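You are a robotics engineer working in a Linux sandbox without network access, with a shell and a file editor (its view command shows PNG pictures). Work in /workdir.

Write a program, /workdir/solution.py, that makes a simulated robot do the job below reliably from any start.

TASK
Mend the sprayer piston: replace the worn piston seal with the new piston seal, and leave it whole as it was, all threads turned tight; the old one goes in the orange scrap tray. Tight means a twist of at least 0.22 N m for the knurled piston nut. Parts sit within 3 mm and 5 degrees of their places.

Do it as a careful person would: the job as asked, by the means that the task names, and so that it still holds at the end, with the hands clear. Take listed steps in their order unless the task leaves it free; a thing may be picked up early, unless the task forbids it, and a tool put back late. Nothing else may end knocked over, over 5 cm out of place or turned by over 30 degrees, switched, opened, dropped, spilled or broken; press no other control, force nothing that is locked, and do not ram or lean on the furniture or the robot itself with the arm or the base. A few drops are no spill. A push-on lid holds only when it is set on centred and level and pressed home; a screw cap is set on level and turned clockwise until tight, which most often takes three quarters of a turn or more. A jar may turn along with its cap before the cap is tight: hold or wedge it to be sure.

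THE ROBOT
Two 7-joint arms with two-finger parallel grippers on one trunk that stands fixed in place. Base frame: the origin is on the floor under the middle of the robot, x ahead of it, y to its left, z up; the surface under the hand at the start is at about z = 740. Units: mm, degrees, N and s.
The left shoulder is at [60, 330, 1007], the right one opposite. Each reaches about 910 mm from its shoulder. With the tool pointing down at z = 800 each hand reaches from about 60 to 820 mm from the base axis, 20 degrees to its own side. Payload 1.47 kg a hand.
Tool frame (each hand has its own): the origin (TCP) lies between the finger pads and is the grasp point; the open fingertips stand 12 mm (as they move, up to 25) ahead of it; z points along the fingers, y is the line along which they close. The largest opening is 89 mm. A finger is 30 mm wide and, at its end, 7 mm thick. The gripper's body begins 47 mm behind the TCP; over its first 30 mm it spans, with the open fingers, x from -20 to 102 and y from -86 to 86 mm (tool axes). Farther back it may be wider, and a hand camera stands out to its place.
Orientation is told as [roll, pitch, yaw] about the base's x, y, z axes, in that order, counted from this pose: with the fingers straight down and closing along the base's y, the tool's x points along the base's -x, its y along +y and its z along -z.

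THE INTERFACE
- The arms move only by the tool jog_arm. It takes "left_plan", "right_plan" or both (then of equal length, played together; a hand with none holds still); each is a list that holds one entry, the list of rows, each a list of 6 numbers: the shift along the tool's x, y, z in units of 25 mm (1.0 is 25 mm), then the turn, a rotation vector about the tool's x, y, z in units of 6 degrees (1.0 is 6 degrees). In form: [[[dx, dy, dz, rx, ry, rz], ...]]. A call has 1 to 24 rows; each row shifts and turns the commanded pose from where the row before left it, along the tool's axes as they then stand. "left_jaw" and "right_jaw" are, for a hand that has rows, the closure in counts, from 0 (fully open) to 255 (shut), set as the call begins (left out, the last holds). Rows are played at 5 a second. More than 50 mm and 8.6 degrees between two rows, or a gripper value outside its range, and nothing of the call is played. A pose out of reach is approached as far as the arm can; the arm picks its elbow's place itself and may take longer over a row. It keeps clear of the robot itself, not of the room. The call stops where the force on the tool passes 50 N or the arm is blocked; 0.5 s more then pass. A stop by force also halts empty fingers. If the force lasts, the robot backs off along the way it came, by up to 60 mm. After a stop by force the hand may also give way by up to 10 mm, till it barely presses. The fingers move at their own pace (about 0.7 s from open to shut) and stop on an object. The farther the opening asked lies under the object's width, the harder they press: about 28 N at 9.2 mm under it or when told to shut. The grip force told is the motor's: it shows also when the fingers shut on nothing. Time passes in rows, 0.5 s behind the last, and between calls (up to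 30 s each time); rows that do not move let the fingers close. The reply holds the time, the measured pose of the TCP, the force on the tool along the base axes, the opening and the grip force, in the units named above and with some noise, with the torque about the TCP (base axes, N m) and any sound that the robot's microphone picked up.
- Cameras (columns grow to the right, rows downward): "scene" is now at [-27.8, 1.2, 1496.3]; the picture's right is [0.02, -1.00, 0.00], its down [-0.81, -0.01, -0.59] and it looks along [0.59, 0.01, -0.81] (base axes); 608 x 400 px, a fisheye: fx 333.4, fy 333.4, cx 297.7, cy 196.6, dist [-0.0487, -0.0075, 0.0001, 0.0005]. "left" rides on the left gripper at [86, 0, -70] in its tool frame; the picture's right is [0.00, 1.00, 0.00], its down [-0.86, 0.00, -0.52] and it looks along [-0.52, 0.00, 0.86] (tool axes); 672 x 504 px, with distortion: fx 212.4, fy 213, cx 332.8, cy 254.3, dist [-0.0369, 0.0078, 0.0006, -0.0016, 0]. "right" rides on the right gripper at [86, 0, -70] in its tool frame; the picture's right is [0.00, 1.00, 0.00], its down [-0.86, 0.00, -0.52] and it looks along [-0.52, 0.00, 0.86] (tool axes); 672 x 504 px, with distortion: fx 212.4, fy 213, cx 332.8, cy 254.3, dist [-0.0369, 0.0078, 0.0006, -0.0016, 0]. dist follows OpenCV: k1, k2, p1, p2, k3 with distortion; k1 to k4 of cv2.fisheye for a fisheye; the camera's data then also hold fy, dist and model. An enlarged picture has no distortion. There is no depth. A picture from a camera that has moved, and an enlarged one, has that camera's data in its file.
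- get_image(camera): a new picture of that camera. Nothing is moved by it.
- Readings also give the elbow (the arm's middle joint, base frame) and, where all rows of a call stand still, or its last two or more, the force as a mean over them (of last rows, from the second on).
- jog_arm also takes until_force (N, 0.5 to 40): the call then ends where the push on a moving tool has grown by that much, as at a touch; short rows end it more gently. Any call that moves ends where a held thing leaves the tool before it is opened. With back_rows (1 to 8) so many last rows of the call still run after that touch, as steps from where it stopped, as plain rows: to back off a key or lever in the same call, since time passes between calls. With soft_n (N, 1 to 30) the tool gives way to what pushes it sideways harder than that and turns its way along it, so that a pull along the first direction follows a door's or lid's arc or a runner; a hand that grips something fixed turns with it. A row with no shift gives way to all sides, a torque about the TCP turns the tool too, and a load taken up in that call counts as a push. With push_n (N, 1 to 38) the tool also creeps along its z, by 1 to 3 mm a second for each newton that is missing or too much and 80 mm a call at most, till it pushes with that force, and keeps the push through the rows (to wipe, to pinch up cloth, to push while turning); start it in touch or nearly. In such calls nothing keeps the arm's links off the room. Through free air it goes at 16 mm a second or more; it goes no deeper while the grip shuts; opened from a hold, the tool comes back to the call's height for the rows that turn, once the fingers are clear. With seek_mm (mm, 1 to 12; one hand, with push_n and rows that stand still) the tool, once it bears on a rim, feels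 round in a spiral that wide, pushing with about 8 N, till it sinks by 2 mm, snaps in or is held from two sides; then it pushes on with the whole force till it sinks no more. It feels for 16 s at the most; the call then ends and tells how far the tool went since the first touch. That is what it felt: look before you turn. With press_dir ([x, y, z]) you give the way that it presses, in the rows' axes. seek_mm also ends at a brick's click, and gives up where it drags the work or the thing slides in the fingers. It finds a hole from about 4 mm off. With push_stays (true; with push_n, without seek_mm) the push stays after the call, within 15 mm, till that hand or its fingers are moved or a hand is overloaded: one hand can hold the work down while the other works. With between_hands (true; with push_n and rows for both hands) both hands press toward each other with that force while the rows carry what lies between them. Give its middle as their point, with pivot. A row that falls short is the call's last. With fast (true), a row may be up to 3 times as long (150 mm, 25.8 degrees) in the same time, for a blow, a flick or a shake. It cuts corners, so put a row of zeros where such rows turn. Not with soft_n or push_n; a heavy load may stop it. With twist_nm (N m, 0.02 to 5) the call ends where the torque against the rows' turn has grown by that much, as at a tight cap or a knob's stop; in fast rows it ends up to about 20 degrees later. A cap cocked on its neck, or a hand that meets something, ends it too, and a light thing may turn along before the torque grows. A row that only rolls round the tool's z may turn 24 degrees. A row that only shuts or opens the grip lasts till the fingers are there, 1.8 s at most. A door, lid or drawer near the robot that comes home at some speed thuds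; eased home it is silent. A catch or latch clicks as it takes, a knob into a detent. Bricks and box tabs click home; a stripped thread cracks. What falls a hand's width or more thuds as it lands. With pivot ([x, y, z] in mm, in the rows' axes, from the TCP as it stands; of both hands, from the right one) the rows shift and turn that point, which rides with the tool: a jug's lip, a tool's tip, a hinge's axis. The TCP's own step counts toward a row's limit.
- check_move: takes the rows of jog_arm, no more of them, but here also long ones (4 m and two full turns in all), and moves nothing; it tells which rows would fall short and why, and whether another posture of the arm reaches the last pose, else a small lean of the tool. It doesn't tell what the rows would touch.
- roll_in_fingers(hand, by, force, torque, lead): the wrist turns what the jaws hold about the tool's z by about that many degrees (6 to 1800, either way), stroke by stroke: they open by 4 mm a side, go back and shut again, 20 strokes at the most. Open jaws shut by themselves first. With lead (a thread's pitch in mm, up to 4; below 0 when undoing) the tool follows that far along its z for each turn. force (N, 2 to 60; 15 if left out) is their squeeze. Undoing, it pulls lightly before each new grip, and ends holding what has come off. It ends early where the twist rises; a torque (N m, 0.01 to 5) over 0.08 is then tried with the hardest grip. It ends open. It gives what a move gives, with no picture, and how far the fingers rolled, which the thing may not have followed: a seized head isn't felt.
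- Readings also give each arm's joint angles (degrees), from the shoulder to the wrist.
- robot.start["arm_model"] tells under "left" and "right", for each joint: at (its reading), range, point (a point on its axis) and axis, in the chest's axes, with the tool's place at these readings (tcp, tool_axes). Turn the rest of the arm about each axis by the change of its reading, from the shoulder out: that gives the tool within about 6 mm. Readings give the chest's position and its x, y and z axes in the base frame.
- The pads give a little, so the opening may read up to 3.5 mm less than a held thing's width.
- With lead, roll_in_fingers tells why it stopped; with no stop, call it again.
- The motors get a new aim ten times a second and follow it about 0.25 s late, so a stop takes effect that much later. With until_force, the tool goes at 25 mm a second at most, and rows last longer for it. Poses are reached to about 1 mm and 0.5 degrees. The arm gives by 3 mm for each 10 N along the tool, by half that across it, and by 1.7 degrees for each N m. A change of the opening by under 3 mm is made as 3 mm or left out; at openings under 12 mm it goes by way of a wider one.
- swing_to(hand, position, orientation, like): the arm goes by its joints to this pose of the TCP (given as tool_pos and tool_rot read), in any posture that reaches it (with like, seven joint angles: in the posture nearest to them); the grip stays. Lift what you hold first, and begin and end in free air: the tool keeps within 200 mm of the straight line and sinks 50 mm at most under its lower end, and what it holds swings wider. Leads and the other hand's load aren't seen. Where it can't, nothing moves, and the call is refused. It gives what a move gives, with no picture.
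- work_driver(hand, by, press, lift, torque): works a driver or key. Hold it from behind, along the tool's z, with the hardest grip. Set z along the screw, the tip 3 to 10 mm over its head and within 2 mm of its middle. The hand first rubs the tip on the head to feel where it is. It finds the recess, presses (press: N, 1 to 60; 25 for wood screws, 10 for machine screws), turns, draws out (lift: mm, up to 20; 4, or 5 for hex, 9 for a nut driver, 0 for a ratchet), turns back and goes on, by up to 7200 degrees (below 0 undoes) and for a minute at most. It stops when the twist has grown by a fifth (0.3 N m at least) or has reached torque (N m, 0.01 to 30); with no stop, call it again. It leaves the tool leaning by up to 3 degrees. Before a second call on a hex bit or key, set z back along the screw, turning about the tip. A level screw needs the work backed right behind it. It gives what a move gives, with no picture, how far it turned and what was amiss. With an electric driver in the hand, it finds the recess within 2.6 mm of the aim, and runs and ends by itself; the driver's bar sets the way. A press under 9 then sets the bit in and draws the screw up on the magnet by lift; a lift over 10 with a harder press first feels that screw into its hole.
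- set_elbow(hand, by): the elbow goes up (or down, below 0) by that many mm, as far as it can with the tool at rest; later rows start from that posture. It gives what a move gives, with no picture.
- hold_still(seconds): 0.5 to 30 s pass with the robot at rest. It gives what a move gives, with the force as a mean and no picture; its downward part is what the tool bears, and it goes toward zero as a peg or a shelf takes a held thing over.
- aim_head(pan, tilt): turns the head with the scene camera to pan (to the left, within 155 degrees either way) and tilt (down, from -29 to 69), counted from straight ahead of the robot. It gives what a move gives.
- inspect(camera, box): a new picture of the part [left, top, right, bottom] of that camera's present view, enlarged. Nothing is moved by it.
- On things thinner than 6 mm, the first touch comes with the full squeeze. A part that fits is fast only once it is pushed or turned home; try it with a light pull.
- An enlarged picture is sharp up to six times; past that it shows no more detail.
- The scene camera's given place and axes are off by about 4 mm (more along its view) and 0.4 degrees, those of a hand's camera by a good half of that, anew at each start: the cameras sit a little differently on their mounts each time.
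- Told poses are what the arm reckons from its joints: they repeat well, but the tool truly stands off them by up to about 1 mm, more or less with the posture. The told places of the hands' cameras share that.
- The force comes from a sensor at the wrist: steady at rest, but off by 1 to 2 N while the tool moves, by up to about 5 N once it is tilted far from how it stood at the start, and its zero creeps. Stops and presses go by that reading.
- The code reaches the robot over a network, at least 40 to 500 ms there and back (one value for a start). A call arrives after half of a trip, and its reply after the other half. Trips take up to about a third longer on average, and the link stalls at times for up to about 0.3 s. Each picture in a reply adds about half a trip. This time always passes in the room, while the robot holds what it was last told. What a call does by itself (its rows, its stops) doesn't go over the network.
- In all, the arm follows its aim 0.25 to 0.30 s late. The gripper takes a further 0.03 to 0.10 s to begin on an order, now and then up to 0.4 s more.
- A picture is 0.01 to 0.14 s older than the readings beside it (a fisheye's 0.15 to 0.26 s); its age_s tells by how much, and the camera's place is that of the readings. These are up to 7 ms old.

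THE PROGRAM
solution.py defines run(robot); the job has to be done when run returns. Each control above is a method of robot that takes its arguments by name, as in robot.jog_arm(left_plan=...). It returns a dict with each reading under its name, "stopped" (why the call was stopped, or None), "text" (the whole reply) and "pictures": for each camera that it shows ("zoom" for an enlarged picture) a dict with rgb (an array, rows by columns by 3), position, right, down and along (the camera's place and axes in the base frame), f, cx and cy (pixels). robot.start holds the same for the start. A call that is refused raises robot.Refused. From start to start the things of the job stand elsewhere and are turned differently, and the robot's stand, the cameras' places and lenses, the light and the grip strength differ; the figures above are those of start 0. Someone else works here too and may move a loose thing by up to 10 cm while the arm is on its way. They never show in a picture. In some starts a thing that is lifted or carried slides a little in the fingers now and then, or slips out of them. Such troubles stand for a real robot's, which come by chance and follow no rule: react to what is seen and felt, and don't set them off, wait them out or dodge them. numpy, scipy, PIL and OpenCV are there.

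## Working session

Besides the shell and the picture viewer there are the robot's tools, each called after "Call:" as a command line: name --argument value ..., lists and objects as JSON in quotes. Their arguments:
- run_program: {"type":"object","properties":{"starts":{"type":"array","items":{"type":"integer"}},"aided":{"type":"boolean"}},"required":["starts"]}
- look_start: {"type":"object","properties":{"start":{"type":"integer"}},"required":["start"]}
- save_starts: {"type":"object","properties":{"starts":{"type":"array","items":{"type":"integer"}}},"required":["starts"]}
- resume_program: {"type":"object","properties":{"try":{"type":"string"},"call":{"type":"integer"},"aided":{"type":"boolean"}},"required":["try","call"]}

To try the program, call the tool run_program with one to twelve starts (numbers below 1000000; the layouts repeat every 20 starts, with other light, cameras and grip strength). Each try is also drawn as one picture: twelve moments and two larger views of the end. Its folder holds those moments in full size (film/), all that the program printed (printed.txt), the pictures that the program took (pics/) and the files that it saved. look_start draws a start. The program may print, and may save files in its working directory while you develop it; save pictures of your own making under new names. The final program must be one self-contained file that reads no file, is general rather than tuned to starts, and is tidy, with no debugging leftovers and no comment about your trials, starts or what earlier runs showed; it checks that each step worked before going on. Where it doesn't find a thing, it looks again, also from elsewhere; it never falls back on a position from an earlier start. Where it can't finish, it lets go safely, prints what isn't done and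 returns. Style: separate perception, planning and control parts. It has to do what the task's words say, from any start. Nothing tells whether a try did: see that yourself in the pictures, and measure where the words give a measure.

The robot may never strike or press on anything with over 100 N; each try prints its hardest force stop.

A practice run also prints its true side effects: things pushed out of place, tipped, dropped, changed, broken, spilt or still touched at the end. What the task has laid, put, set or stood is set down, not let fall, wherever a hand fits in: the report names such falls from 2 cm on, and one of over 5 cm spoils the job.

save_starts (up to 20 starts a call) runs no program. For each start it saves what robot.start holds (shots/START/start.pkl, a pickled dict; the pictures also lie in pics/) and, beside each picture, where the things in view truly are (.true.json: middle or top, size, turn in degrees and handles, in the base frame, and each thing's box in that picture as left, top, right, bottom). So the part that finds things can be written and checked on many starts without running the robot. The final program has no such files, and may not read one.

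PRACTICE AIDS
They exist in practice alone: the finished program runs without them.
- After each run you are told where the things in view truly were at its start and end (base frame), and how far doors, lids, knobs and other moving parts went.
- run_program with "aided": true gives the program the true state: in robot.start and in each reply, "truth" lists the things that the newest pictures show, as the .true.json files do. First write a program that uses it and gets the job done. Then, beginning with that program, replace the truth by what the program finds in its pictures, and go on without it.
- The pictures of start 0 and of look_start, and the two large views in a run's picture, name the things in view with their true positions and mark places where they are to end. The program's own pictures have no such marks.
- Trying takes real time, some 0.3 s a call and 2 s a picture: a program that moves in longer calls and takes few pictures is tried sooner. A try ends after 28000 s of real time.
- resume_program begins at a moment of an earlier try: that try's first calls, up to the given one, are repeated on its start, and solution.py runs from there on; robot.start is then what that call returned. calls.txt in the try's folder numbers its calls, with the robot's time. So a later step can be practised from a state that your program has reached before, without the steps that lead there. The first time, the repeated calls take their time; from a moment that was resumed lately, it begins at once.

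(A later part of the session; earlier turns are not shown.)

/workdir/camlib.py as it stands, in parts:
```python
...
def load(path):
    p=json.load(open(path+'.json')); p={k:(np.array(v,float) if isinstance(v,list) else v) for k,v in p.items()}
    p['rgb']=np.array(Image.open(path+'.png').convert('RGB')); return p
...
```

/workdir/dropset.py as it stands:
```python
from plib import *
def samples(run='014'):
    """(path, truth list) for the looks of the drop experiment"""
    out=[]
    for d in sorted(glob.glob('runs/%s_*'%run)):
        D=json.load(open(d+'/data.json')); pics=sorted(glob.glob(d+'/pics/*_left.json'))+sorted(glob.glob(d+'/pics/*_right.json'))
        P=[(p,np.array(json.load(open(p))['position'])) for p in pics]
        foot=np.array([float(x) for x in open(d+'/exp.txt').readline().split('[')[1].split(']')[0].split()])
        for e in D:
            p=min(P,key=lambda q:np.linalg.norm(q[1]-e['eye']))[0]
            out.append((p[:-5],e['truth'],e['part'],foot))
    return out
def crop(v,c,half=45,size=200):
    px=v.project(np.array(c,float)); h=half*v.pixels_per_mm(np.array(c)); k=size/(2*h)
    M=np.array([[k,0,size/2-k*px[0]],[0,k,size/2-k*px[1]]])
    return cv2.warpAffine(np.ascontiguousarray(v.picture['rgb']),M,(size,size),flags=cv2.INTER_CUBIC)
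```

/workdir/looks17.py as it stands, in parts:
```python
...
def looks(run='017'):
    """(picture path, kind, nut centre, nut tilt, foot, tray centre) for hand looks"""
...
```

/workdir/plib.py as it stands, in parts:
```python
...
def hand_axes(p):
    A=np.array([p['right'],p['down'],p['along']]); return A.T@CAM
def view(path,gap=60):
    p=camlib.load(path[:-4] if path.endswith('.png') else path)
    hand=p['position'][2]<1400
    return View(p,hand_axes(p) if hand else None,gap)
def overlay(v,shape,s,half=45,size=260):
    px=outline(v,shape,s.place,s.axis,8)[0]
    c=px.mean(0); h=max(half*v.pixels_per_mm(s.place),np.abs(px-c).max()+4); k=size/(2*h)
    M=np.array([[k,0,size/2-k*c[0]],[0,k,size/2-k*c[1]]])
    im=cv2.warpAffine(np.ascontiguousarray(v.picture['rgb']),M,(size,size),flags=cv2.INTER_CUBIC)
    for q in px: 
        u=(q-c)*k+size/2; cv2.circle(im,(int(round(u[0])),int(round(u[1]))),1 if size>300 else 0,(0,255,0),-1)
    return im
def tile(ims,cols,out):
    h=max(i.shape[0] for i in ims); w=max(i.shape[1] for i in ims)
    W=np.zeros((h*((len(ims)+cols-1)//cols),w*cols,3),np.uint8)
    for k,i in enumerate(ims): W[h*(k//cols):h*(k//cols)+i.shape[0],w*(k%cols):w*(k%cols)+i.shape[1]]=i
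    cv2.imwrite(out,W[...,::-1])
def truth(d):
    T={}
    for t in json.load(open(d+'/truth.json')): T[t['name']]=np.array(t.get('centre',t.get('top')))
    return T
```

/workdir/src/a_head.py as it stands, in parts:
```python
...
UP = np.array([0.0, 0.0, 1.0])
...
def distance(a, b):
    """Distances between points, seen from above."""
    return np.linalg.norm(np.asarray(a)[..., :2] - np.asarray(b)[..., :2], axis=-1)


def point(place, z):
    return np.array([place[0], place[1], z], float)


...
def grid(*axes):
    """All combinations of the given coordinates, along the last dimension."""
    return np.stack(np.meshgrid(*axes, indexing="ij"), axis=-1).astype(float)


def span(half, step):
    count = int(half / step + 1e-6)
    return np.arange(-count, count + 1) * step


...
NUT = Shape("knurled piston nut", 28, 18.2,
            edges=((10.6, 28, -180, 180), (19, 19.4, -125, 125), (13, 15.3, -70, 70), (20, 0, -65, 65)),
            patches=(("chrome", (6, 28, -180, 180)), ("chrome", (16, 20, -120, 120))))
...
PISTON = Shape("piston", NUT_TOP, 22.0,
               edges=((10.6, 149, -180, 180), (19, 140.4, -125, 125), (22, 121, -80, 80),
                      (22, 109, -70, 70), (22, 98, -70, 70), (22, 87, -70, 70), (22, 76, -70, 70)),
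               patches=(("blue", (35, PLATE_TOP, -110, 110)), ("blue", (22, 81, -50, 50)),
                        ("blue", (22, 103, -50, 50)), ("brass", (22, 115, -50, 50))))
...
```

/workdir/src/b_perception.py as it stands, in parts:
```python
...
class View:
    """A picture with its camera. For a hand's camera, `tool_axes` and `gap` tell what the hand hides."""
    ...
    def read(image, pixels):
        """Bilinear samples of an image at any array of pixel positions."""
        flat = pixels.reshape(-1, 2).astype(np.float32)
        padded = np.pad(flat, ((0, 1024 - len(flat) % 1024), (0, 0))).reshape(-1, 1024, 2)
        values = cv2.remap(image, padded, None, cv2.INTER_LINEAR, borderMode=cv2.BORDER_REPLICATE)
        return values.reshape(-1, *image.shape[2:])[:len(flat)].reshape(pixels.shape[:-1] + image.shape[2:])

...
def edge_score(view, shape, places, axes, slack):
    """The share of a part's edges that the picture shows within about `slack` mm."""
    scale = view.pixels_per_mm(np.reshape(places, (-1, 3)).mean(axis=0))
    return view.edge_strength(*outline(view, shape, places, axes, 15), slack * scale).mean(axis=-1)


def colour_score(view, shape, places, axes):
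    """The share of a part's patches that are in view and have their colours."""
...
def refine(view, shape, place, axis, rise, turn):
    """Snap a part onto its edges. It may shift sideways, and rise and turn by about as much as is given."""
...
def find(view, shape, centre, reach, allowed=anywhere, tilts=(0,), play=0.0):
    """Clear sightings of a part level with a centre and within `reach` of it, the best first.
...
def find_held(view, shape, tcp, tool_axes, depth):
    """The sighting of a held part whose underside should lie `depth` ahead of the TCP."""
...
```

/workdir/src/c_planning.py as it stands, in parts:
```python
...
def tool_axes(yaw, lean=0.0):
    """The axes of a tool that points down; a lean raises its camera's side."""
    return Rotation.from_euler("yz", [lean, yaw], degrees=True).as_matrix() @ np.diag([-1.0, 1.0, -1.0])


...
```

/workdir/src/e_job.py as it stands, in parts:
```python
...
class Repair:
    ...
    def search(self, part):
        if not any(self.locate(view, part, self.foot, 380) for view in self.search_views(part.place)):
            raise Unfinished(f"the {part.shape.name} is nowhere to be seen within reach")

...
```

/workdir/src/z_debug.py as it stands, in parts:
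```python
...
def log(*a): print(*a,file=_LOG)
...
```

View /workdir/runs/022_start217/film.png

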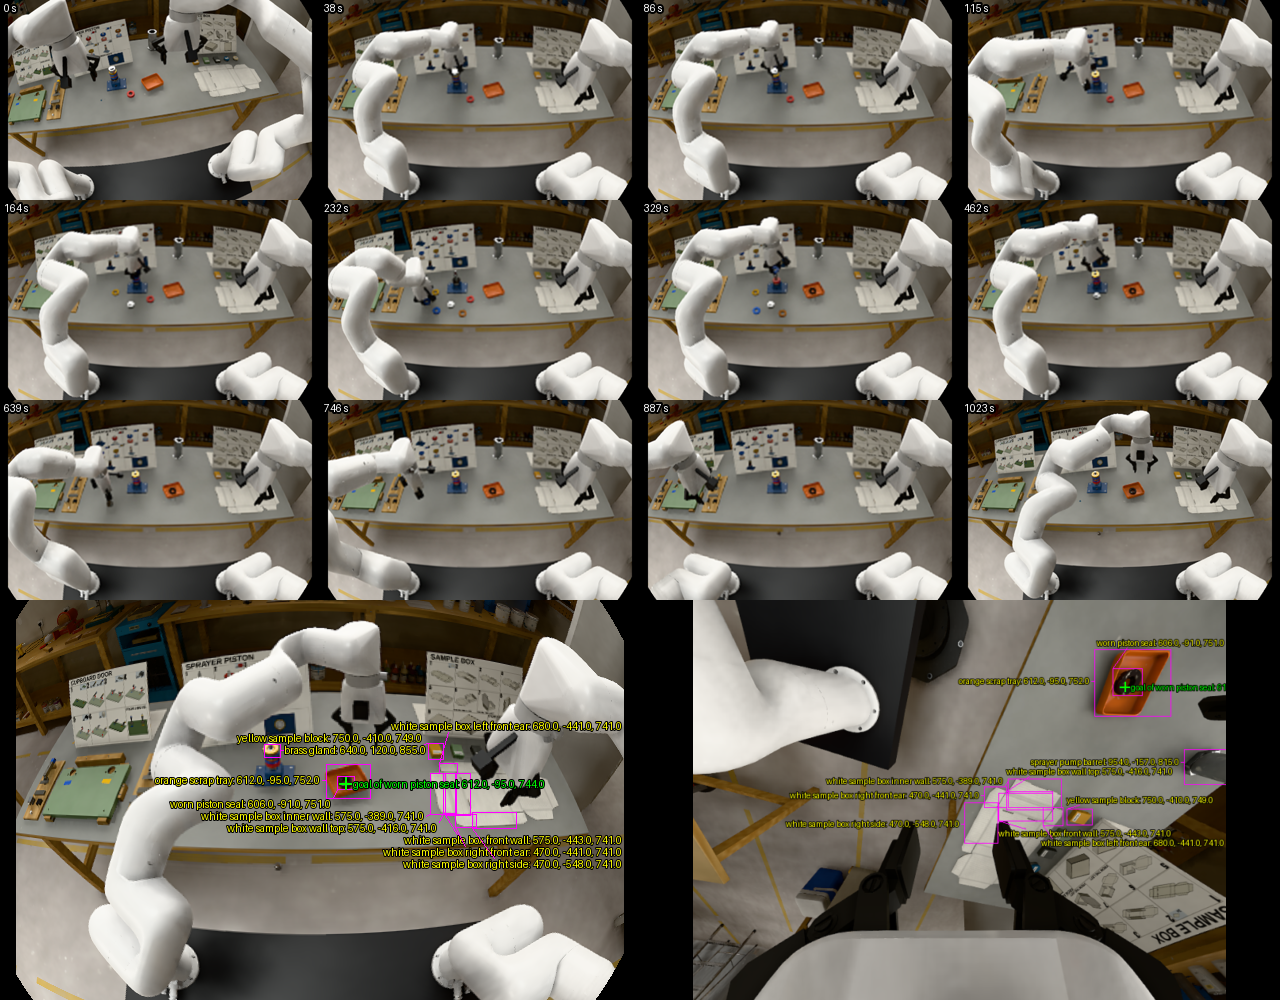

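```bash
cd /workdir; sed -n '286,515p' runs/022_start217/log.txt | grep -v "find \['knurled'\]$" | sed -E 's/new p\[.*(knurl\[[^]]*\] t[0-9]+).*/\1/; s/ F \[[^]]*\] Tz [-0-9.]*//; s/; the commanded.*(heard.*)?//; s/stopped in row [0-9]+ \(left hand\): the force on the tool changed by as much as was asked/TOUCH/' | grep -vE "approach/(travel|feel)|pick/move|is_bare|lay_down/(move|release)|inspect|get_image" | cut -c1-170
```

```text
189 444.4 take/pick/feel l [507.1, 147.2, 766.6] [-0.1, -0.1, 47.8] w 54.3 0.1 j 26 -112 until=5.0 
190 446.2 take/pick/grip l [506.9, 147.2, 766.4] [0.0, -0.1, 47.7] w 36.1 27.9 j 26 -112 
191 447.6 fit/move l [507.2, 146.8, 825.0] [0.0, -0.1, 47.8] w 36.1 27.9 j 26 -111 
      TRUE knurl[508, 147, 813] t0
   >> find_held ('knurled', [-0.8, -0.08, 26.55], '[507.8 147.5 798.4] e0.77 c0.00 tilt1.1')
   >> look_at_load (True, [[-3.5, 0.5, 5.5]])
193 451.1 travel/move l [638.8, 120.0, 929.5] [0.4, 0.1, 50.0] w 24.4 0.1 j 22 -111 stopped in row 7 (left hand): the held thing left the tool
194 453.0 fit/find_dropped/release l [639.0, 119.9, 929.3] [0.4, 0.1, 50.0] w 62.4 0.1 j 22 -111 
195 454.2 feel_on_rod/travel/move l [640.2, 119.0, 930.1] [0.0, -0.2, 50.0] w 62.4 0.0 j 23 -111 
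196 456.3 find_dropped/feel_on_rod/feel l [639.8, 119.1, 899.3] [0.1, -0.2, 50.0] w 62.4 0.0 j 22 -111 until=5.0 
197 458.3 find_dropped/feel_on_rod/grip l [639.9, 119.1, 899.4] [0.1, -0.2, 50.1] w 24.4 0.0 j 22 -111 
198 460.2 find_dropped/feel_on_rod/release l [639.9, 119.1, 899.4] [0.1, -0.2, 50.0] w 62.4 0.0 j 22 -111 
   >> feel_on_rod None
199 461.7 search_views/travel/move l [638.9, 120.1, 929.9] [0.0, 0.0, 50.1] w 62.4 0.1 j 22 -111 
      TRUE knurl[571, 118, 754] t0
   >> find ['knurled', '[567.5 116.2 740. ] e0.94 c1.00 tilt0.0']
   >> find ['knurled', '[564.4 103.5 758.1] e0.64 c1.00 tilt93.1']
   >> find ['knurled', '[569.7 109.  743.3] e0.61 c0.62 tilt96.5']
   >> find ['knurled', '[481.6 437.7 773.3] e0.45 c0.80 tilt176.5']
   >> locate (True, 'knurled', [567.5, 116.2, 740.0], [0.0, -0.0, 1.0])
   >> plan_grasp [7.0, -15.0]
      TRUE knurl[571, 118, 754] t0
   >> find ['knurled', '[564.3 108.4 757.7] e0.41 c0.67 tilt111.6']
   >> find ['knurled', '[565.4 117.1 763.5] e0.59 c0.88 tilt179.1']
   >> locate (True, 'knurled', [565.3, 117.0, 735.5], [-0.01, -0.01, -1.0])
205 489.2 take/pick/feel l [561.9, 116.2, 765.1] [0.0, -14.9, 7.1] w 54.3 0.0 j 26 -131 until=5.0 TOUCH
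207 492.1 take/pick/grip l [561.9, 115.9, 767.2] [-0.1, -14.9, 7.1] w 36.7 28.0 j 26 -131 
208 496.8 park/travel/move l [469.1, 179.7, 929.7] [0.0, 0.1, 115.0] w 36.7 27.7 j 22 -45 
      TRUE knurl[467, 185, 914] t15
212 503.9 park/lay_down/feel l [470.2, 179.2, 778.4] [-0.2, 44.9, 114.6] w 36.7 27.8 j 37 -145 until=5.0 
213 505.4 park/lay_down/feel l [469.8, 179.4, 776.8] [-0.3, 44.9, 114.6] w 36.7 27.8 j 37 -146 until=4 TOUCH
214 508.7 lay_down/travel/move l [469.5, 179.9, 929.5] [0.1, -0.1, 114.8] w 36.7 28.3 j 24 -45 
215 510.0 park/travel/move l [458.9, 130.2, 929.8] [0.1, 0.1, 108.5] w 36.7 27.9 j 27 -45 
      TRUE knurl[458, 135, 915] t15
219 517.2 park/lay_down/feel l [460.2, 129.4, 778.3] [0.2, 45.3, 108.4] w 36.7 27.4 j 33 -145 until=5.0 
220 518.7 park/lay_down/feel l [460.2, 129.5, 776.6] [0.1, 45.3, 108.4] w 36.7 27.6 j 33 -145 until=4 TOUCH
221 522.1 lay_down/travel/move l [459.5, 129.0, 930.5] [0.1, -0.3, 108.7] w 36.7 27.8 j 25 -44 
222 523.6 park/travel/move l [471.0, 229.7, 930.2] [0.0, 0.0, 121.1] w 36.7 28.1 j 18 -45 
      TRUE knurl[469, 234, 915] t14
226 530.9 park/lay_down/feel l [471.3, 229.3, 779.1] [-0.1, 45.0, 121.3] w 36.7 28.4 j 37 -146 until=5.0 
227 532.5 park/lay_down/feel l [471.6, 228.8, 776.6] [-0.1, 45.0, 121.3] w 36.7 28.1 j 37 -146 until=4 TOUCH
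228 535.9 lay_down/travel/move l [471.5, 229.3, 930.7] [-0.1, -0.1, 121.1] w 36.7 28.2 j 19 -44 
229 537.9 park/travel/move l [457.3, 78.6, 929.3] [0.1, 0.1, 102.7] w 36.7 28.1 j 28 -45 
      TRUE knurl[457, 84, 914] t14
233 544.9 park/lay_down/feel l [456.9, 79.6, 778.7] [-0.1, 44.8, 102.7] w 36.7 28.5 j 27 -143 until=5.0 
234 546.4 park/lay_down/feel l [456.9, 79.3, 776.6] [-0.2, 44.9, 102.6] w 36.7 27.3 j 27 -144 until=4 TOUCH
235 549.7 lay_down/travel/move l [458.3, 79.6, 930.3] [0.0, -0.1, 102.8] w 36.7 27.8 j 26 -45 
236 551.6 park/travel/move l [557.6, 279.6, 929.5] [0.1, -0.3, 129.3] w 36.7 28.1 j 12 -45 
      TRUE knurl[555, 285, 915] t14
240 558.5 park/lay_down/feel l [557.2, 280.0, 778.4] [0.2, 44.9, 129.5] w 36.7 28.1 j 4 -139 until=5.0 
241 559.9 park/lay_down/feel l [557.6, 279.9, 776.5] [0.2, 44.9, 129.5] w 36.7 27.5 j 4 -140 until=4 TOUCH
242 563.2 lay_down/travel/move l [556.9, 280.4, 930.1] [0.0, 0.3, 129.5] w 36.7 27.8 j 10 -45 
243 564.7 park/travel/move l [503.7, 272.5, 929.8] [-0.1, 0.2, 127.5] w 36.7 27.9 j 10 -45 
      TRUE knurl[501, 277, 915] t14
247 571.6 park/lay_down/feel l [504.2, 272.3, 778.7] [0.0, 44.9, 127.5] w 36.7 27.6 j 17 -144 until=5.0 
248 573.1 park/lay_down/feel l [504.6, 272.2, 776.4] [-0.1, 44.9, 127.5] w 36.7 28.6 j 17 -145 until=4 TOUCH
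250 578.1 lay_down/travel/move l [504.0, 273.0, 930.4] [0.2, 0.2, 127.5] w 49.3 0.1 j 10 -45 
   >> plan_grasp [63.0, 0.0]
      TRUE knurl[481, 293, 754] t180
   >> find ['knurled', '[478.7 289.  772.7] e0.71 c1.00 tilt179.7']
   >> locate (True, 'knurled', [478.7, 289.0, 744.7], [-0.0, 0.01, -1.0])
   >> plan_grasp [64.0, 0.0]
      TRUE knurl[481, 293, 754] t180
   >> find ['knurled', '[478.7 289.3 772. ] e0.66 c1.00 tilt179.9']
   >> locate (True, 'knurled', [478.7, 289.3, 744.0], [0.0, 0.0, -1.0])
258 601.3 take/pick/feel l [478.1, 289.8, 771.8] [0.0, 0.2, 64.4] w 55.2 0.0 j 8 -111 until=5.0 
259 603.3 take/pick/grip l [478.2, 289.8, 772.2] [-0.1, 0.2, 64.4] w 36.1 27.8 j 8 -111 
260 606.8 park/travel/move l [504.5, 272.3, 931.3] [0.1, 0.3, 127.5] w 36.1 28.1 j 7 -45 
      TRUE knurl[502, 276, 913] t180
264 613.8 park/lay_down/feel l [504.2, 272.2, 778.9] [0.2, 45.1, 127.7] w 36.1 27.9 j 13 -145 until=5.0 
265 615.9 park/lay_down/feel l [504.2, 272.0, 772.2] [0.1, 45.1, 127.6] w 36.1 27.5 j 15 -146 until=4 TOUCH
267 620.9 lay_down/travel/move l [504.7, 273.0, 929.7] [-0.1, 0.1, 127.6] w 48.4 0.1 j 8 -45 
   >> plan_grasp [63.0, 0.0]
      TRUE knurl[511, 264, 757] t135
   >> find ['knurled', '[503.2 268.7 768. ] e0.56 c1.00 tilt134.6']
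   >> locate (True, 'knurled', [508.1, 260.0, 744.2], [0.35, -0.62, -0.7])
   >> plan_grasp [121.0, 0.0]
      TRUE knurl[511, 264, 757] t135
   >> find ['knurled', '[503.2 269.  765.3] e0.60 c1.00 tilt134.2']
   >> find ['knurled', '[505.  273.2 759.1] e0.49 c0.85 tilt134.7']
   >> locate (True, 'knurled', [508.4, 260.5, 741.5], [0.38, -0.61, -0.7])
275 647.2 take/pick/feel l [508.8, 260.4, 768.2] [-0.1, 0.1, 121.2] w 54.3 0.1 j 8 -50 until=5.0 
276 649.4 take/pick/grip l [509.2, 260.4, 768.9] [-0.2, 0.2, 121.2] w 35.6 27.3 j 8 -50 
277 651.6 park/travel/move l [504.9, 272.3, 929.9] [0.2, -0.1, 127.3] w 35.6 27.8 j 7 -45 
      TRUE knurl[504, 274, 918] t135
281 658.4 park/lay_down/feel l [504.8, 271.7, 778.2] [0.3, 45.1, 127.4] w 35.6 28.1 j 13 -144 until=5.0 
282 660.9 park/lay_down/feel l [505.6, 272.1, 767.4] [0.2, 45.1, 127.3] w 35.6 28.2 j 16 -146 until=4 TOUCH
284 665.8 lay_down/travel/move l [503.8, 272.2, 929.8] [-0.1, -0.2, 127.8] w 49.3 0.0 j 9 -44 
   >> plan_grasp [63.0, 0.0]
      TRUE knurl[511, 266, 758] t90
   >> find ['knurled', '[491.8 275.  755.9] e0.51 c1.00 tilt109.9']
   >> find ['knurled', '[508.7 249.2 764.6] e0.55 c0.73 tilt119.9']
   >> locate (True, 'knurled', [500.4, 265.0, 737.1], [0.61, -0.71, -0.34])
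   >> plan_grasp [132.0, 0.0]
      TRUE knurl[511, 266, 758] t90
   >> find ['knurled', '[504.7 276.  759.6] e0.59 c1.00 tilt91.9']
   >> locate (True, 'knurled', [512.5, 264.3, 745.1], [0.55, -0.83, -0.03])
   >> plan_grasp [122.0, 0.0]
      TRUE knurl[511, 266, 758] t90
   >> find ['knurled', '[506.7 274.5 762. ] e0.59 c1.00 tilt89.0']
   >> locate (True, 'knurled', [514.2, 262.6, 748.2], [0.53, -0.84, 0.02])
295 700.0 take/pick/feel l [514.0, 262.2, 775.2] [-0.2, -0.1, 122.0] w 55.2 0.0 j 8 -49 until=5.0 
296 702.1 take/pick/grip l [513.8, 262.0, 775.6] [-0.2, 0.0, 122.0] w 36.1 28.3 j 8 -49 
297 704.2 park/travel/move l [503.9, 271.4, 930.1] [-0.1, -0.1, 127.7] w 36.1 28.3 j 7 -45 
      TRUE knurl[501, 276, 912] t90
301 711.2 park/lay_down/feel l [504.3, 271.8, 778.0] [-0.2, 44.9, 127.8] w 36.1 28.3 j 17 -145 until=5.0 
302 712.6 park/lay_down/feel l [504.6, 271.9, 777.8] [-0.3, 44.9, 127.8] w 36.1 27.8 j 17 -145 until=4 TOUCH
303 715.8 lay_down/travel/move l [504.7, 272.7, 930.2] [0.0, 0.0, 127.9] w 36.1 28.1 j 9 -45 
304 717.5 park/travel/move l [604.7, 297.6, 930.2] [0.1, 0.2, 131.2] w 36.1 27.3 j 7 -46 
      TRUE knurl[601, 302, 913] t90
308 724.4 park/lay_down/feel l [604.4, 296.7, 779.1] [0.3, 45.1, 131.6] w 36.1 28.0 j -9 -134 until=5.0 
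309 725.8 park/lay_down/feel l [604.6, 296.7, 778.1] [0.2, 45.1, 131.5] w 36.1 27.9 j -9 -134 until=4 TOUCH
310 729.2 lay_down/travel/move l [605.0, 296.9, 929.9] [-0.1, 0.2, 131.7] w 36.1 28.1 j 5 -45 
311 730.7 park/travel/move l [655.1, 299.3, 930.6] [0.0, 0.1, 132.2] w 36.1 27.7 j 5 -46 
      TRUE knurl[652, 304, 913] t90
315 737.7 park/lay_down/feel l [654.6, 299.4, 778.5] [-0.2, 45.0, 132.0] w 36.1 28.2 j -19 -127 until=5.0 
316 739.1 park/lay_down/feel l [654.6, 299.3, 778.1] [-0.2, 45.0, 131.9] w 36.1 27.8 j -18 -127 until=4 TOUCH
317 742.6 lay_down/travel/move l [655.2, 299.4, 930.3] [0.1, -0.2, 132.1] w 36.1 28.2 j 3 -45 
318 745.4 park/travel/move l [455.1, 276.0, 929.7] [0.2, -0.1, 127.3] w 36.1 27.8 j 6 -45 
      TRUE knurl[452, 280, 912] t90
322 753.8 park/lay_down/feel l [454.5, 275.9, 779.3] [0.3, 44.9, 127.6] w 36.1 27.8 j 30 -148 until=5.0 
323 755.4 park/lay_down/feel l [454.2, 275.9, 777.9] [0.2, 44.9, 127.6] w 36.1 27.8 j 30 -148 until=4 TOUCH
324 758.9 lay_down/travel/move l [454.3, 277.3, 929.3] [0.1, 0.1, 127.6] w 25.2 0.1 j 5 -45 stopped in row 12 (left hand): the held thing left the tool
325 760.8 fit/find_dropped/release l [454.3, 277.2, 929.3] [0.1, 0.1, 127.6] w 61.9 0.0 j 5 -45  heard: thud, thud
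326 763.7 search_views/travel/move l [454.0, 276.9, 930.3] [0.0, 0.1, 62.2] w 61.9 0.0 j 11 -110 
```

```bash
cd /workdir; cat > t22.py <<'E'
from looks17 import *
from dropset import crop
import sys
S=[s for s in looks('022') if '217' in s['path'] and 'knurl' in s['T'] and distance(s['T']['knurl'][0][0],(571,118))<4]
ims=[]
for s in S:
    print(s['path'],s['who'])
    v=View(camlib.load(s['path']),None,55); c=np.array([567.5,116.5,740])
    ims.append(v.picture['rgb'])
    middles=c+grid(span(8,1),span(8,1),[0])[:,:,0]
    e=edge_score(v,NUT,middles,UP,0.6); k=colour_score(v,NUT,middles,UP); i=np.unravel_index(e.argmax(),e.shape); print(middles[i],e[i],k[i])
    x=refine(v,NUT,middles[i],UP,0,0); print(x); ims.append(overlay(v,NUT,x,35,504))
    print(refine(v,NUT,middles[i],UP,3,0))
tile(ims,2,'v/a.png')
E
python3 t22.py
```

```text
runs/022_start217/pics/240_left <genexpr>/search_views/look
[570.5 119.5 740. ] 0.949024513336446 1.0
Sighting(place=array([570.72634421, 118.68079277, 739.99955982]), axis=array([ 2.35103085e-06, -1.65654103e-05,  1.00000000e+00]), edges=0.9450759498176835, colour=1.0)
Sighting(place=array([570.33607326, 120.72344752, 730.87780758]), axis=array([ 4.86903062e-06, -1.39603072e-05,  1.00000000e+00]), edges=0.9314292606490758, colour=1.0)
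runs/022_start217/pics/243_zoom pick/approach/look_closely
[572.5 118.5 740. ] 0.7028931808170458 0.5833333
Sighting(place=array([572.15740292, 117.9267473 , 739.99913938]), axis=array([-9.97273386e-06,  4.07111034e-06,  1.00000000e+00]), edges=0.5795767421851371, colour=0.5833333134651184)
Sighting(place=array([577.52146851, 118.93900344, 731.54386336]), axis=array([-4.63096154e-06, -2.57481462e-06,  1.00000000e+00]), edges=0.8183050663320027, colour=0.5833333134651184)
```

View /workdir/v/a.png

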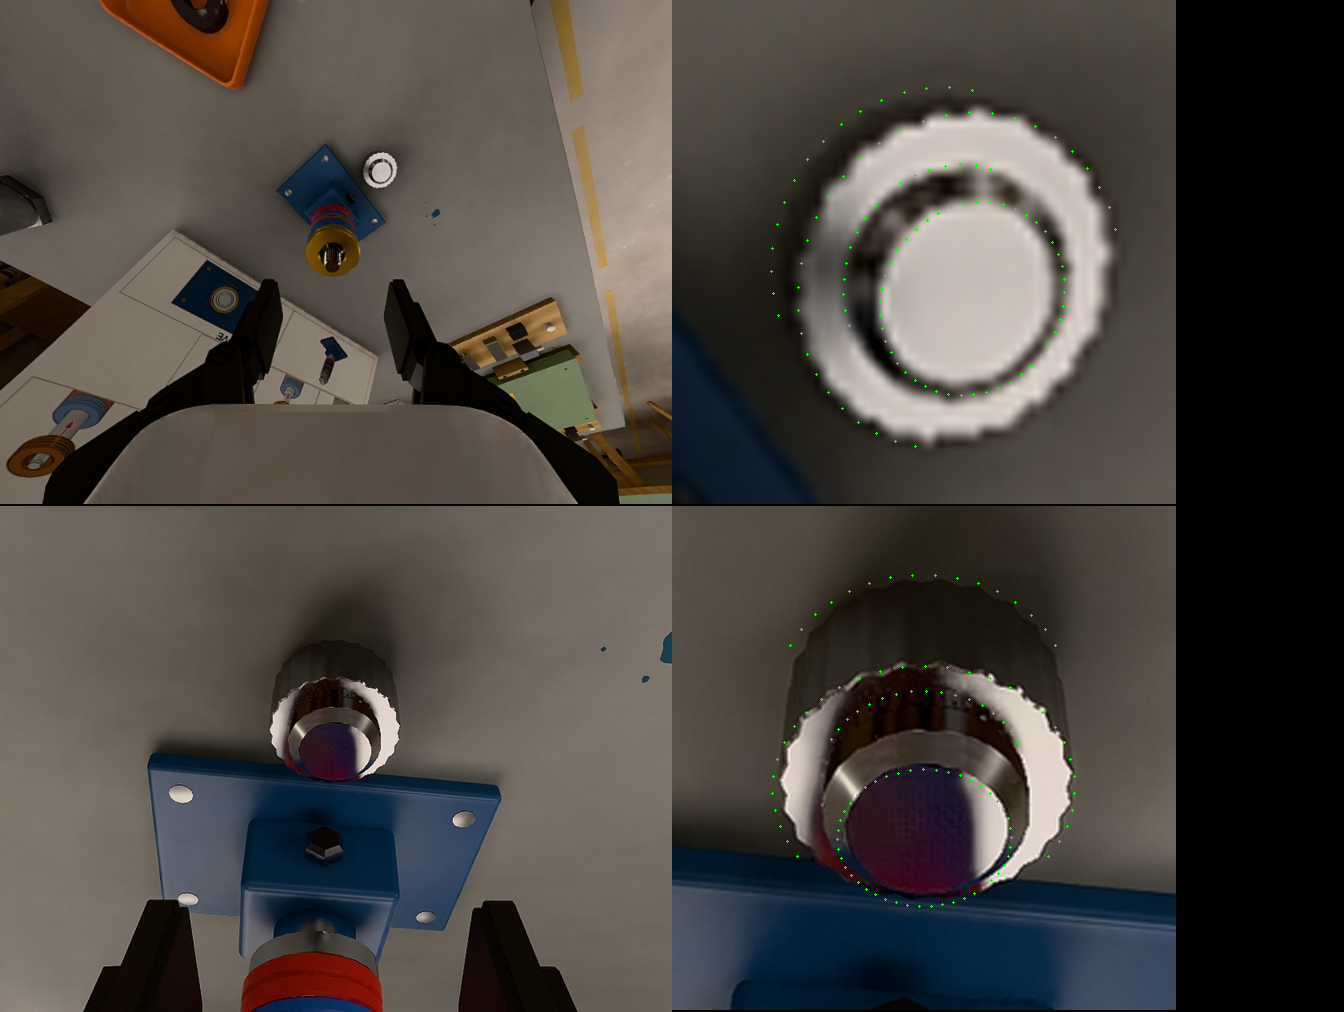

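```bash
cd /workdir; sed -n '515,700p' runs/022_start217/log.txt | grep -v "find \['knurled'\]$" | sed -E 's/new p\[.*(brass\[[^]]*\] t[0-9]+)/\1/; s/ F \[[^]]*\] Tz [-0-9.]*//; s/; the commanded.*(heard.*)?//; s/left hand out of reach, approached as far as the arm can/REACH/' | grep -E "locate \(True|plan_grasp|REACH|TOUCH|stopped|^3(6|7)[0-9] " | cut -c1-190
python3 - <<'E'
import glob,re,numpy as np
res={'up':[], 'fallen':[]}
for f in glob.glob('/workdir/runs/0[12]*/log.txt'):
    T=None
    for l in open(f):
        if 'TRUE' in l:
            m=re.search(r'knurl\[(.*?)\] t(\d+)',l); T=(np.array(eval(m[1])),int(m[2])) if m else None; first=True
        elif ">> find ['knurled'" in l and T and first:
            first=False
            for m in re.finditer(r"'\[(.*?)\] e(\S+) c(\S+) tilt0.0'",l):
                p=np.array(m[1].split(),float)
                if np.hypot(*(p-T[0])[:2])<18 and T[0][2]<775: res['up' if T[1]<10 else 'fallen'].append(round(float(m[2])*float(m[3]),2))
print(np.percentile(res['up'],[0,10,25,50,75,90]),len(res['up'])); print(sorted(res['fallen'])[-25:],len(res['fallen']))
E
```

```text
   >> locate (True, 'knurled', [716.5, 73.7, 746.6], [0.77, 0.56, -0.29])
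   >> plan_grasp [209.0, 0.0]
   >> locate (True, 'knurled', [575.4, -83.6, 744.5], [-0.03, 0.07, -1.0])
   >> plan_grasp [26.0, -15.0]
   >> locate (True, 'knurled', [580.4, -95.4, 750.2], [0.17, 0.03, -0.99])
   >> plan_grasp [21.0, -15.0]
   >> locate (True, 'knurled', [571.0, -141.5, 742.4], [0.75, -0.49, -0.44])
   >> plan_grasp [-215.0, 0.0]
   >> locate (True, 'knurled', [619.1, -107.9, 750.5], [0.93, -0.3, 0.21])
   >> plan_grasp [-198.0, 0.0]
360 None get_image right pick/approach/look
361 942.1 search_views/travel/move r [618.5, -106.7, 930.3] [0.0, -0.1, -48.1] w 54.9 0.0 j -10 -96 
362 None get_image right <genexpr>/search_views/look
363 954.4 rest/travel/move r [309.3, -329.0, 1100.3] [0.3, 0.0, -70.1] w 54.9 0.2 j -31 -128 
364 956.4 use/rest/swing_home r [310.1, -329.8, 1100.4] [0.0, 0.1, -70.2] w 54.9 0.1 j 14 -102 position=[310.0, -330.0, 1100.0] orientation=[0, 0, -70.0] 
365 957.8 aim_head None <genexpr>/search_views/head_views
366 None inspect scene <genexpr>/search_views/head_views
367 975.0 search_views/travel/move l [641.8, 120.3, 931.5] [-0.1, 0.2, 170.2] w 55.2 0.0 j 15 12 
368 None get_image left <genexpr>/search_views/look
   >> locate (True, 'knurled', [619.3, -76.0, 744.0], [0.0, 0.0, 1.0])
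   >> plan_grasp [239.0, -15.0]
369 993.2 approach/travel/move l [621.0, -75.1, 932.4] [0.4, -15.0, -120.8] w 55.2 0.0 j 30 88 
370 997.2 pick/approach/feel l [623.5, -72.6, 857.2] [0.5, -15.1, -120.9] w 55.2 0.0 j 29 85 until=5.0 
371 None inspect left pick/approach/look_closely
372 None get_image left pick/approach/look
373 1011.7 search_views/travel/move l [621.9, -72.4, 930.9] [0.5, -13.7, -136.7] w 55.2 0.0 j 30 76  REACH: row 6 (row 6: the arm is stretched; short by 1.0 mm and 8.0 degrees)
374 1013.6 search_views/travel/move l [622.2, -71.7, 931.8] [7.0, -8.0, -176.7] w 55.2 0.0 j 27 39 
375 1014.8 search_views/travel/move l [621.6, -70.9, 932.0] [5.9, -7.9, -176.3] w 55.2 0.1 j 29 40 until=15  REACH: row 1 (row 1: the arm is stretched; short by 1.0 mm and 6.0 degrees)
376 1016.3 clear_away/release l [621.4, -70.8, 931.9] [5.9, -8.0, -176.3] w 55.2 0.1 j 29 40 
377 1017.5 rest/travel/move l [619.7, -70.5, 930.9] [5.2, -7.9, -176.5] w 55.2 0.0 j 29 40  REACH: row 1 (row 1: the arm is stretched; short by 1.0 mm and 5.0 degrees)
378 1018.6 rest/travel/move l [619.9, -70.2, 930.9] [5.2, -7.9, -176.4] w 55.2 0.1 j 29 40 until=15  REACH: row 1 (row 1: the arm is stretched; short by 1.0 mm and 5.0 degrees)
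379 1022.7 rest/travel/move l [570.0, -119.9, 966.4] [6.7, -4.9, 166.6] w 55.2 0.2 j 34 29 until=15 
[0.47   0.529  0.5775 0.65   0.7025 0.761 ] 60
[0.42, 0.43, 0.43, 0.45, 0.45, 0.46, 0.47, 0.47, 0.47, 0.47, 0.48, 0.48, 0.49, 0.5, 0.5, 0.52, 0.53, 0.57, 0.57, 0.58, 0.68] 21
```

```bash
cd /workdir; cat > t23.py <<'E'
from looks17 import *
cv2.setNumThreads(1)
up=[];dn=[]
for run in ('017','019','021','022'):
    for s in looks(run):
        if s['cam']=='left' and 'knurl' in s['T'] and (s['who'].endswith('park/look') or 'look_at_load' in s['who']):
            c,t=s['T']['knurl'][0]; p=camlib.load(s['path'])
            if np.linalg.norm(c-p['position'])>140 or distance(c,s['foot'])<1: continue
            if s['call']=='inspect': continue
            ax=hand_axes(p); v=View(p,ax,0); tcp=np.array(p['position'])-ax@[86,0,-70]
            if np.linalg.norm(c-tcp)>25: continue
            x=find_held(v,NUT,tcp,ax,27); (up if t<30 else dn).append('%d:%.2f'%(t,x.edges))
print(*up); print(*dn)
for s in looks('022'):
    if 'check_piston' in s['who']:
        v=view(s['path']); print(s['path'][9:18],[(round(distance(x.place,s['foot']),1),round(x.edges,2),round(x.colour,2)) for x in find(v,PISTON,s['foot'],40)],len(find(v,PISTON,s['foot'],5)))
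E
python3 t23.py
```

```text
0:0.61 0:0.68 0:0.69 0:0.64 0:0.70 0:0.70 0:0.67 0:0.85 0:0.71 0:0.65 0:0.67 1:0.68 1:0.70 0:0.67 0:0.71 1:0.66 0:0.67 0:0.64 1:0.74 0:0.74 15:0.81 15:0.77 14:0.86 14:0.77 14:0.80 14:0.78 0:0.70 0:0.61
110:0.46 180:0.55 180:0.57 180:0.57 179:0.60 179:0.56 135:0.39 90:0.47 90:0.40 90:0.38 90:0.41 90:0.45 90:0.46 90:0.44 90:0.37 90:0.51 90:0.44 90:0.50 90:0.49 90:0.47 90:0.45 90:0.52 90:0.51 90:0.49 90:0.49 90:0.50 90:0.52 90:0.48 90:0.46 89:0.49 90:0.49 91:0.49 91:0.46 91:0.47 90:0.50 90:0.45 90:0.47 90:0.47 90:0.39 90:0.47 180:0.54 136:0.36 90:0.51 180:0.53 135:0.37 90:0.55 180:0.51 135:0.44 90:0.49 90:0.47 90:0.48 90:0.52
start204/ [(np.float64(2.7), 0.55, 0.8)] 1
start208/ [(np.float64(1.9), 0.68, 0.99)] 1
start209/ [(np.float64(5.0), 0.75, 0.77)] 1
start210/ [(np.float64(3.3), 0.76, 0.92)] 1
start212/ [(np.float64(3.1), 0.7, 0.94)] 1
start213/ [(np.float64(2.5), 0.7, 0.72)] 1
start214/ [(np.float64(3.6), 0.74, 0.83)] 1
start215/ [(np.float64(1.0), 0.67, 0.8)] 1
start216/ [(np.float64(2.4), 0.7, 0.9)] 1
start218/ [(np.float64(2.5), 0.73, 0.99)] 1
start219/ [(np.float64(4.6), 0.57, 0.73)] 1
```

```bash
cd /workdir; cat > t24.py <<'E'
from looks17 import *
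import collections,sys
cv2.setNumThreads(1)
E=collections.defaultdict(list)
for run in sys.argv[1:]:
    S=looks(run)
    for d in sorted(set(s['path'].split('/')[1] for s in S)):
        M=[s for s in S if d+'/' in s['path'] and 'measure_piston' in s['who']][:2]; T=truth('runs/'+d)['brass gland']; out=[]
        for play in (0,3):
            R=[find(view(s['path']),PISTON,point(T,740),40,play=play)[0] for s in M]
            e=np.mean([x.place for x in R],0)-point(T,740); E[play].append(e)
            out+=[e.round(1),[round(x.edges,2) for x in R]]
        L=open('runs/'+d+'/log.txt').read(); ce=re.findall(r'look_at_load \(\w+, \[(\[.*?\])\]',L); ce=np.median([eval(x) for x in ce[:5]],0)
        for s in S:
            if d+'/' in s['path'] and 'check_piston' in s['who']:
                v=view(s['path']); v.eye=v.eye-v.tool_axes@ce
                out+=['end',ce,*[[(round(x.edges,2),round(x.colour,2),(x.place-s['foot']).round(1).tolist()) for x in find(v,PISTON,s['foot'],r,play=p)] for r,p in((5,0),(40,3))]]
        print(d,*out)
for k,e in E.items(): print(k,np.mean(e,0).round(2),np.std(e,0).round(2),np.hypot(*np.array(e).T[:2]).max())
E
python3 t24.py 022 013 | cut -c1-250
```

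```text
Traceback (most recent call last):
  File "/workdir/t24.py", line 8, in <module>
    M=[s for s in S if d+'/' in s['path'] and 'measure_piston' in s['who']][:2]; T=truth('runs/'+d)['brass gland']; out=[]
                                                                                   ~~~~~^^^^^^^^^^^
  File "/workdir/plib.py", line 26, in truth
    for t in json.load(open(d+'/truth.json')): T[t['name']]=np.array(t.get('centre',t.get('top')))
                       ~~~~^^^^^^^^^^^^^^^^^
FileNotFoundError: [Errno 2] No such file or directory: 'runs/022_start204/truth.json'
```

```bash
cd /workdir; sed -i "s|T=truth('runs/'+d)\['brass gland'\]|T=np.round(M[0]['foot'],-1)|" t24.py; python3 t24.py 022 013 | sed 's/np.float64//g' | cut -c1-250
```

```text
022_start204 [ 1.5 -1.5 -0. ] [0.6, 0.74] [ 1.5 -0.5 -8.5] [0.61, 0.86] end [-6.8  1.2  4.9] [(0.52, 0.73, [-0.4, -1.1, -0.0])] []
022_start208 [-0.8  0.1  0. ] [0.71, 0.84] [-0.5  0.2 -7.8] [0.73, 0.94] end [-2.1 -0.6  3.9] [] []
022_start209 [-0.7 -0.1 -0. ] [0.78, 0.79] [-1.1 -0.1 -8.2] [0.88, 0.87] end [-4.2 -4.3  4.3] [(0.79, 0.79, [-0.6, -1.1, -0.0])] [(0.85, 0.76, [-2.6, -3.7, -4.2])]Traceback (most recent call last):
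  File "/workdir/t24.py", line 10, in <module>
    R=[find(view(s['path']),PISTON,point(T,740),40,play=play)[0] for s in M]
       ~~~~~~~~~~~~~~~~~~~~~~~~~~~~~~~~~~~~~~~~~~~~~~~~~~~~~~^^^
IndexError: list index out of range
```

```bash
cd /workdir; cat > t25.py <<'E'
from looks17 import *
import plib
S=looks('022'); ims=[]
_r=plib.refine
def spy(v,sh,p,a,rise,turn):
    x=_r(v,sh,p,a,rise,turn); print('   refine',p.round(1),'->',x.place.round(1),round(x.edges,2),round(x.colour,2)); ims.append(overlay(v,sh,x,30,400)); return x
plib.refine=spy
for s in S:
    if 'check_piston' in s['who'] and s['path'][14:17] in('208','213','219'):
        L=open(s['path'][:17]+'/log.txt').read(); ce=re.findall(r'look_at_load \(\w+, \[(\[.*?\])\]',L); ce=np.median([eval(x) for x in ce[:5]],0)
        print(s['path'],s['foot'],ce)
        for k in (0,1):
            v=view(s['path']); v.eye=v.eye-k*v.tool_axes@ce; print(len(plib.find(v,PISTON,s['foot'],40)))
tile(ims[:10],5,'v/a.png')
E
python3 t25.py
```

```text
runs/022_start208/pics/329_left [539.21978253  70.11585996 740.        ] [-2.1 -0.6  3.9]
   refine [539.2  68.4 740. ] -> [539.   68.2 740. ] 0.68 0.99
   refine [511.8  30.1 740. ] -> [511.8  31.1 740. ] 0.31 0.45
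1
   refine [539.2  70.1 740. ] -> [540.1  70.8 740. ] 0.67 0.5
   refine [507.7  29.3 740. ] -> [508.2  29.7 740. ] 0.34 0.28
0
runs/022_start213/pics/326_left [540.33826133 119.55809357 740.1       ] [-6.3  0.   5.8]
   refine [542.8 119.6 740.1] -> [542.8 120.3 740.1] 0.7 0.72
   refine [513.8  81.2 740.1] -> [514.5  81.3 740.1] 0.3 0.32
1
   refine [539.5 117.1 740.1] -> [540.1 117.7 740.1] 0.71 0.79
1
runs/022_start219/pics/311_left [489.9872729   70.43047318 740.1       ] [-3.1 -2.8  2.5]
   refine [493.3  67.1 740.1] -> [493.2  67.2 740.1] 0.57 0.73
   refine [463.5  29.6 740.1] -> [463.4  29.7 740.1] 0.26 0.35
1
   refine [491.6  69.5 740.1] -> [491.2  69.3 740.1] 0.57 0.54
   refine [458.5  31.2 740.1] -> [458.   30.9 740.1] 0.27 0.2
0
```

View /workdir/v/a.png

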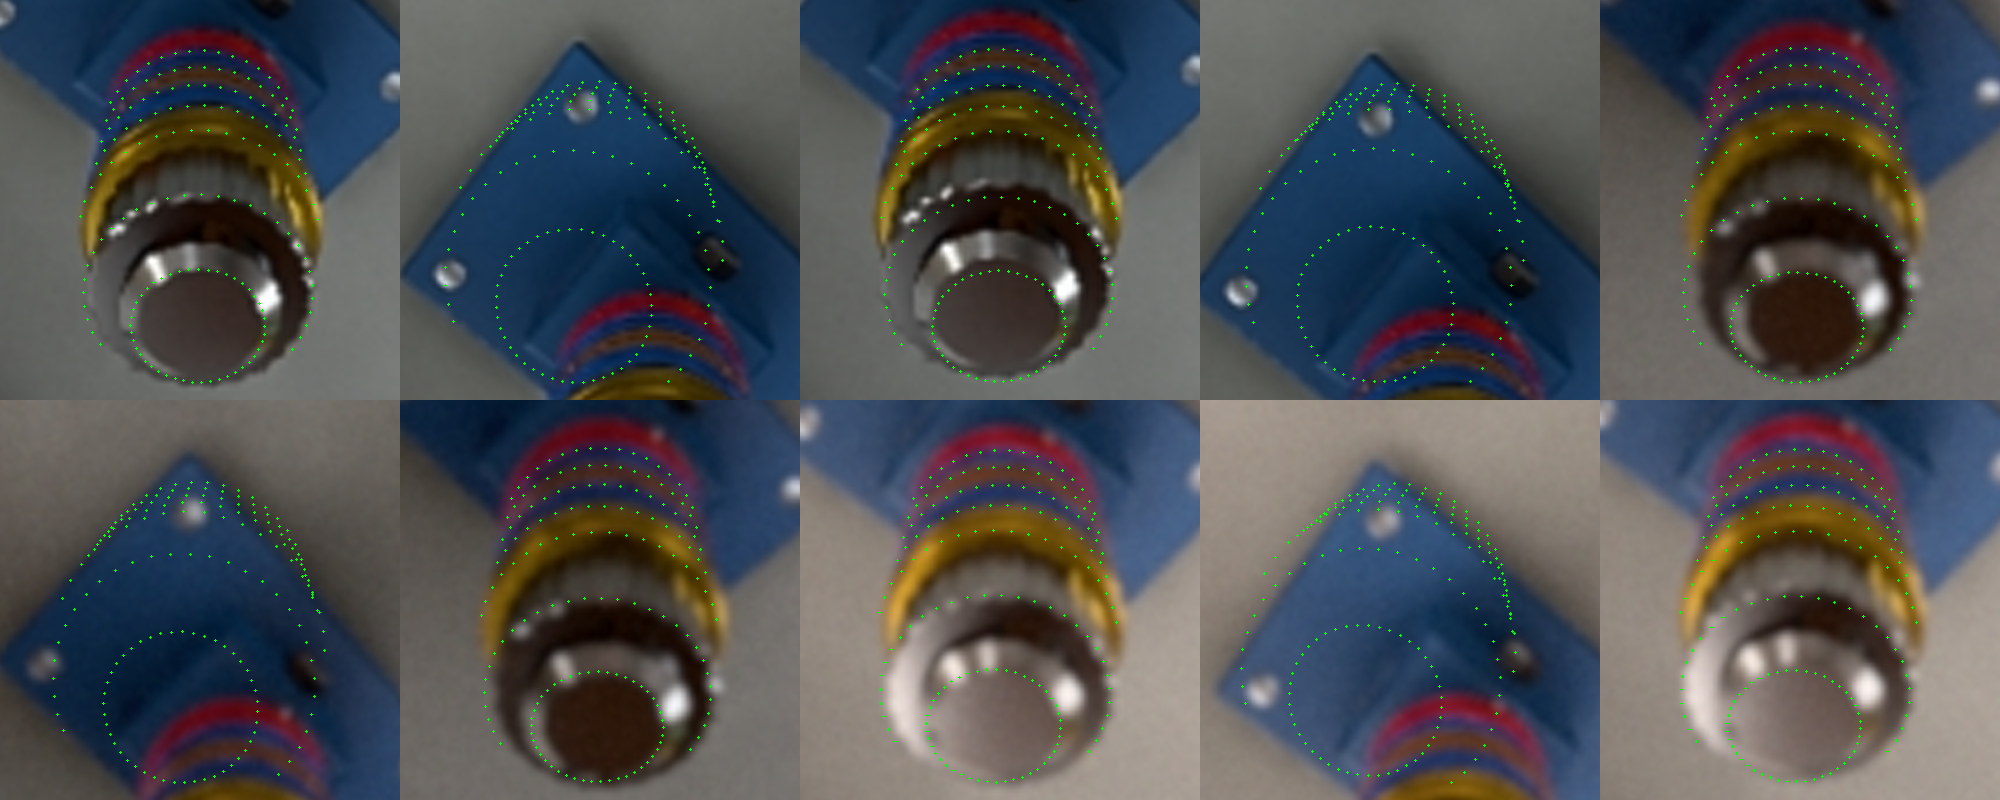

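```bash
cd /workdir; python3 - <<'E'
import glob,re,numpy as np
H=[];M=[];miss=0
for f in sorted(glob.glob('/workdir/runs/0[12]*/log.txt')):
    L=open(f).read().split('\n')
    for i,l in enumerate(L):
        if ">> find ['piston'" in l:
            who=L[i-2]
            m=re.search(r'e(\S+) c(\S+) tilt',l)
            if 'measure_piston' in who:
                if m: M.append((float(m[1]),float(m[2])))
                else: miss+=1; print(f)
            elif 'scene' in who and m: H.append((float(m[1]),float(m[2])))
for A in (H,M): A=np.array(A); print(len(A),np.percentile(A,[0,2,5,10,50],axis=0).T.round(2))
print(miss)
E
```

```text
/workdir/runs/011_start40/log.txt
/workdir/runs/011_start40/log.txt
/workdir/runs/011_start40/log.txt
/workdir/runs/011_start40/log.txt
/workdir/runs/011_start44/log.txt
/workdir/runs/011_start44/log.txt
/workdir/runs/011_start44/log.txt
/workdir/runs/011_start44/log.txt
/workdir/runs/011_start44/log.txt
/workdir/runs/011_start44/log.txt
/workdir/runs/011_start44/log.txt
/workdir/runs/014_start116/log.txt
/workdir/runs/019_start177/log.txt
76 [[0.81 0.82 0.83 0.84 0.88]
 [0.92 0.92 1.   1.   1.  ]]
139 [[0.59 0.63 0.64 0.66 0.78]
 [0.62 0.65 0.68 0.75 0.98]]
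13
```

```bash
cd /workdir; cat > t24.py <<'E'
from looks17 import *
import collections,sys
cv2.setNumThreads(1)
V={'old':PISTON,'new':replace(PISTON,patches=(PISTON.patches[0],("brass",(22,118,-50,50))))}
E=collections.defaultdict(list)
for run in sys.argv[1:]:
    for s in looks(run):
        if s['cam']=='scene' or not('measure_piston' in s['who'] or 'check_piston' in s['who']): continue
        v=view(s['path']); kind='first'
        if 'check' in s['who']:
            L=open(s['path'].split('/pics')[0]+'/log.txt').read(); ce=re.findall(r'look_at_load \(\w+, \[(\[.*?\])\]',L)
            v.eye=v.eye-v.tool_axes@np.median([eval(x) for x in ce[:5]],0); kind='end'
        for k,sh in V.items():
            r=find(v,sh,s['foot'],40); E[k,kind].append((r[0].edges,r[0].colour,distance(r[0].place,s['foot']),len(r)) if r else (0,0,0,0))
for k,e in E.items(): e=np.array(e); print(k,len(e),'missed',(e[:,3]==0).sum(),'multi',(e[:,3]>1).sum(),np.percentile(e[e[:,3]>0,:3],[0,5,50,100],axis=0).T.round(2).tolist())
E
python3 t24.py 013 014 015 017 019 021 022 2>&1 | sed 's/np.float64//g' | cut -c1-250
```

```text
numpy/_core/fromnumeric.py:3860: RuntimeWarning: Mean of empty slice.
  return _methods._mean(a, axis=axis, dtype=dtype,
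numpy/_core/_methods.py:144: RuntimeWarning: invalid value encountered in scalar divide
  ret = ret.dtype.type(ret / rcount)
Traceback (most recent call last):
  File "/workdir/t24.py", line 12, in <module>
    v.eye=v.eye-v.tool_axes@np.median([eval(x) for x in ce[:5]],0); kind='end'
                ~~~~~~~~~~~^~~~~~~~~~~~~~~~~~~~~~~~~~~~~~~~~~~~~~~
ValueError: matmul: Input operand 1 does not have enough dimensions (has 0, gufunc core with signature (n?,k),(k,m?)->(n?,m?) requires 1)
```

```bash
cd /workdir; sed -i 's/np.median(\[eval(x) for x in ce\[:5\]\],0); kind/np.median([eval(x) for x in ce[:5]] or [[-4,0,4.5]],0); kind/' t24.py; timeout 500 python3 t24.py 013 014 015 017 019 021 022 2>&1 | sed 's/np.float64//g' | cut -c1-250; diff -rq src bak/src_022
```

```text
('old', 'first') 112 missed 5 multi 0 [[0.59, 0.64, 0.78, 0.89], [0.65, 0.77, 0.99, 1.0], [0.25, 0.74, 2.18, 5.2]]
('new', 'first') 112 missed 0 multi 0 [[0.59, 0.64, 0.78, 0.89], [1.0, 1.0, 1.0, 1.0], [0.25, 0.77, 2.2, 5.34]]
('old', 'end') 30 missed 5 multi 0 [[0.52, 0.61, 0.72, 0.84], [0.62, 0.71, 0.83, 0.99], [0.66, 0.87, 1.57, 5.82]]
('new', 'end') 30 missed 1 multi 0 [[0.52, 0.59, 0.72, 0.84], [1.0, 1.0, 1.0, 1.0], [0.66, 0.87, 1.65, 5.82]]
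```

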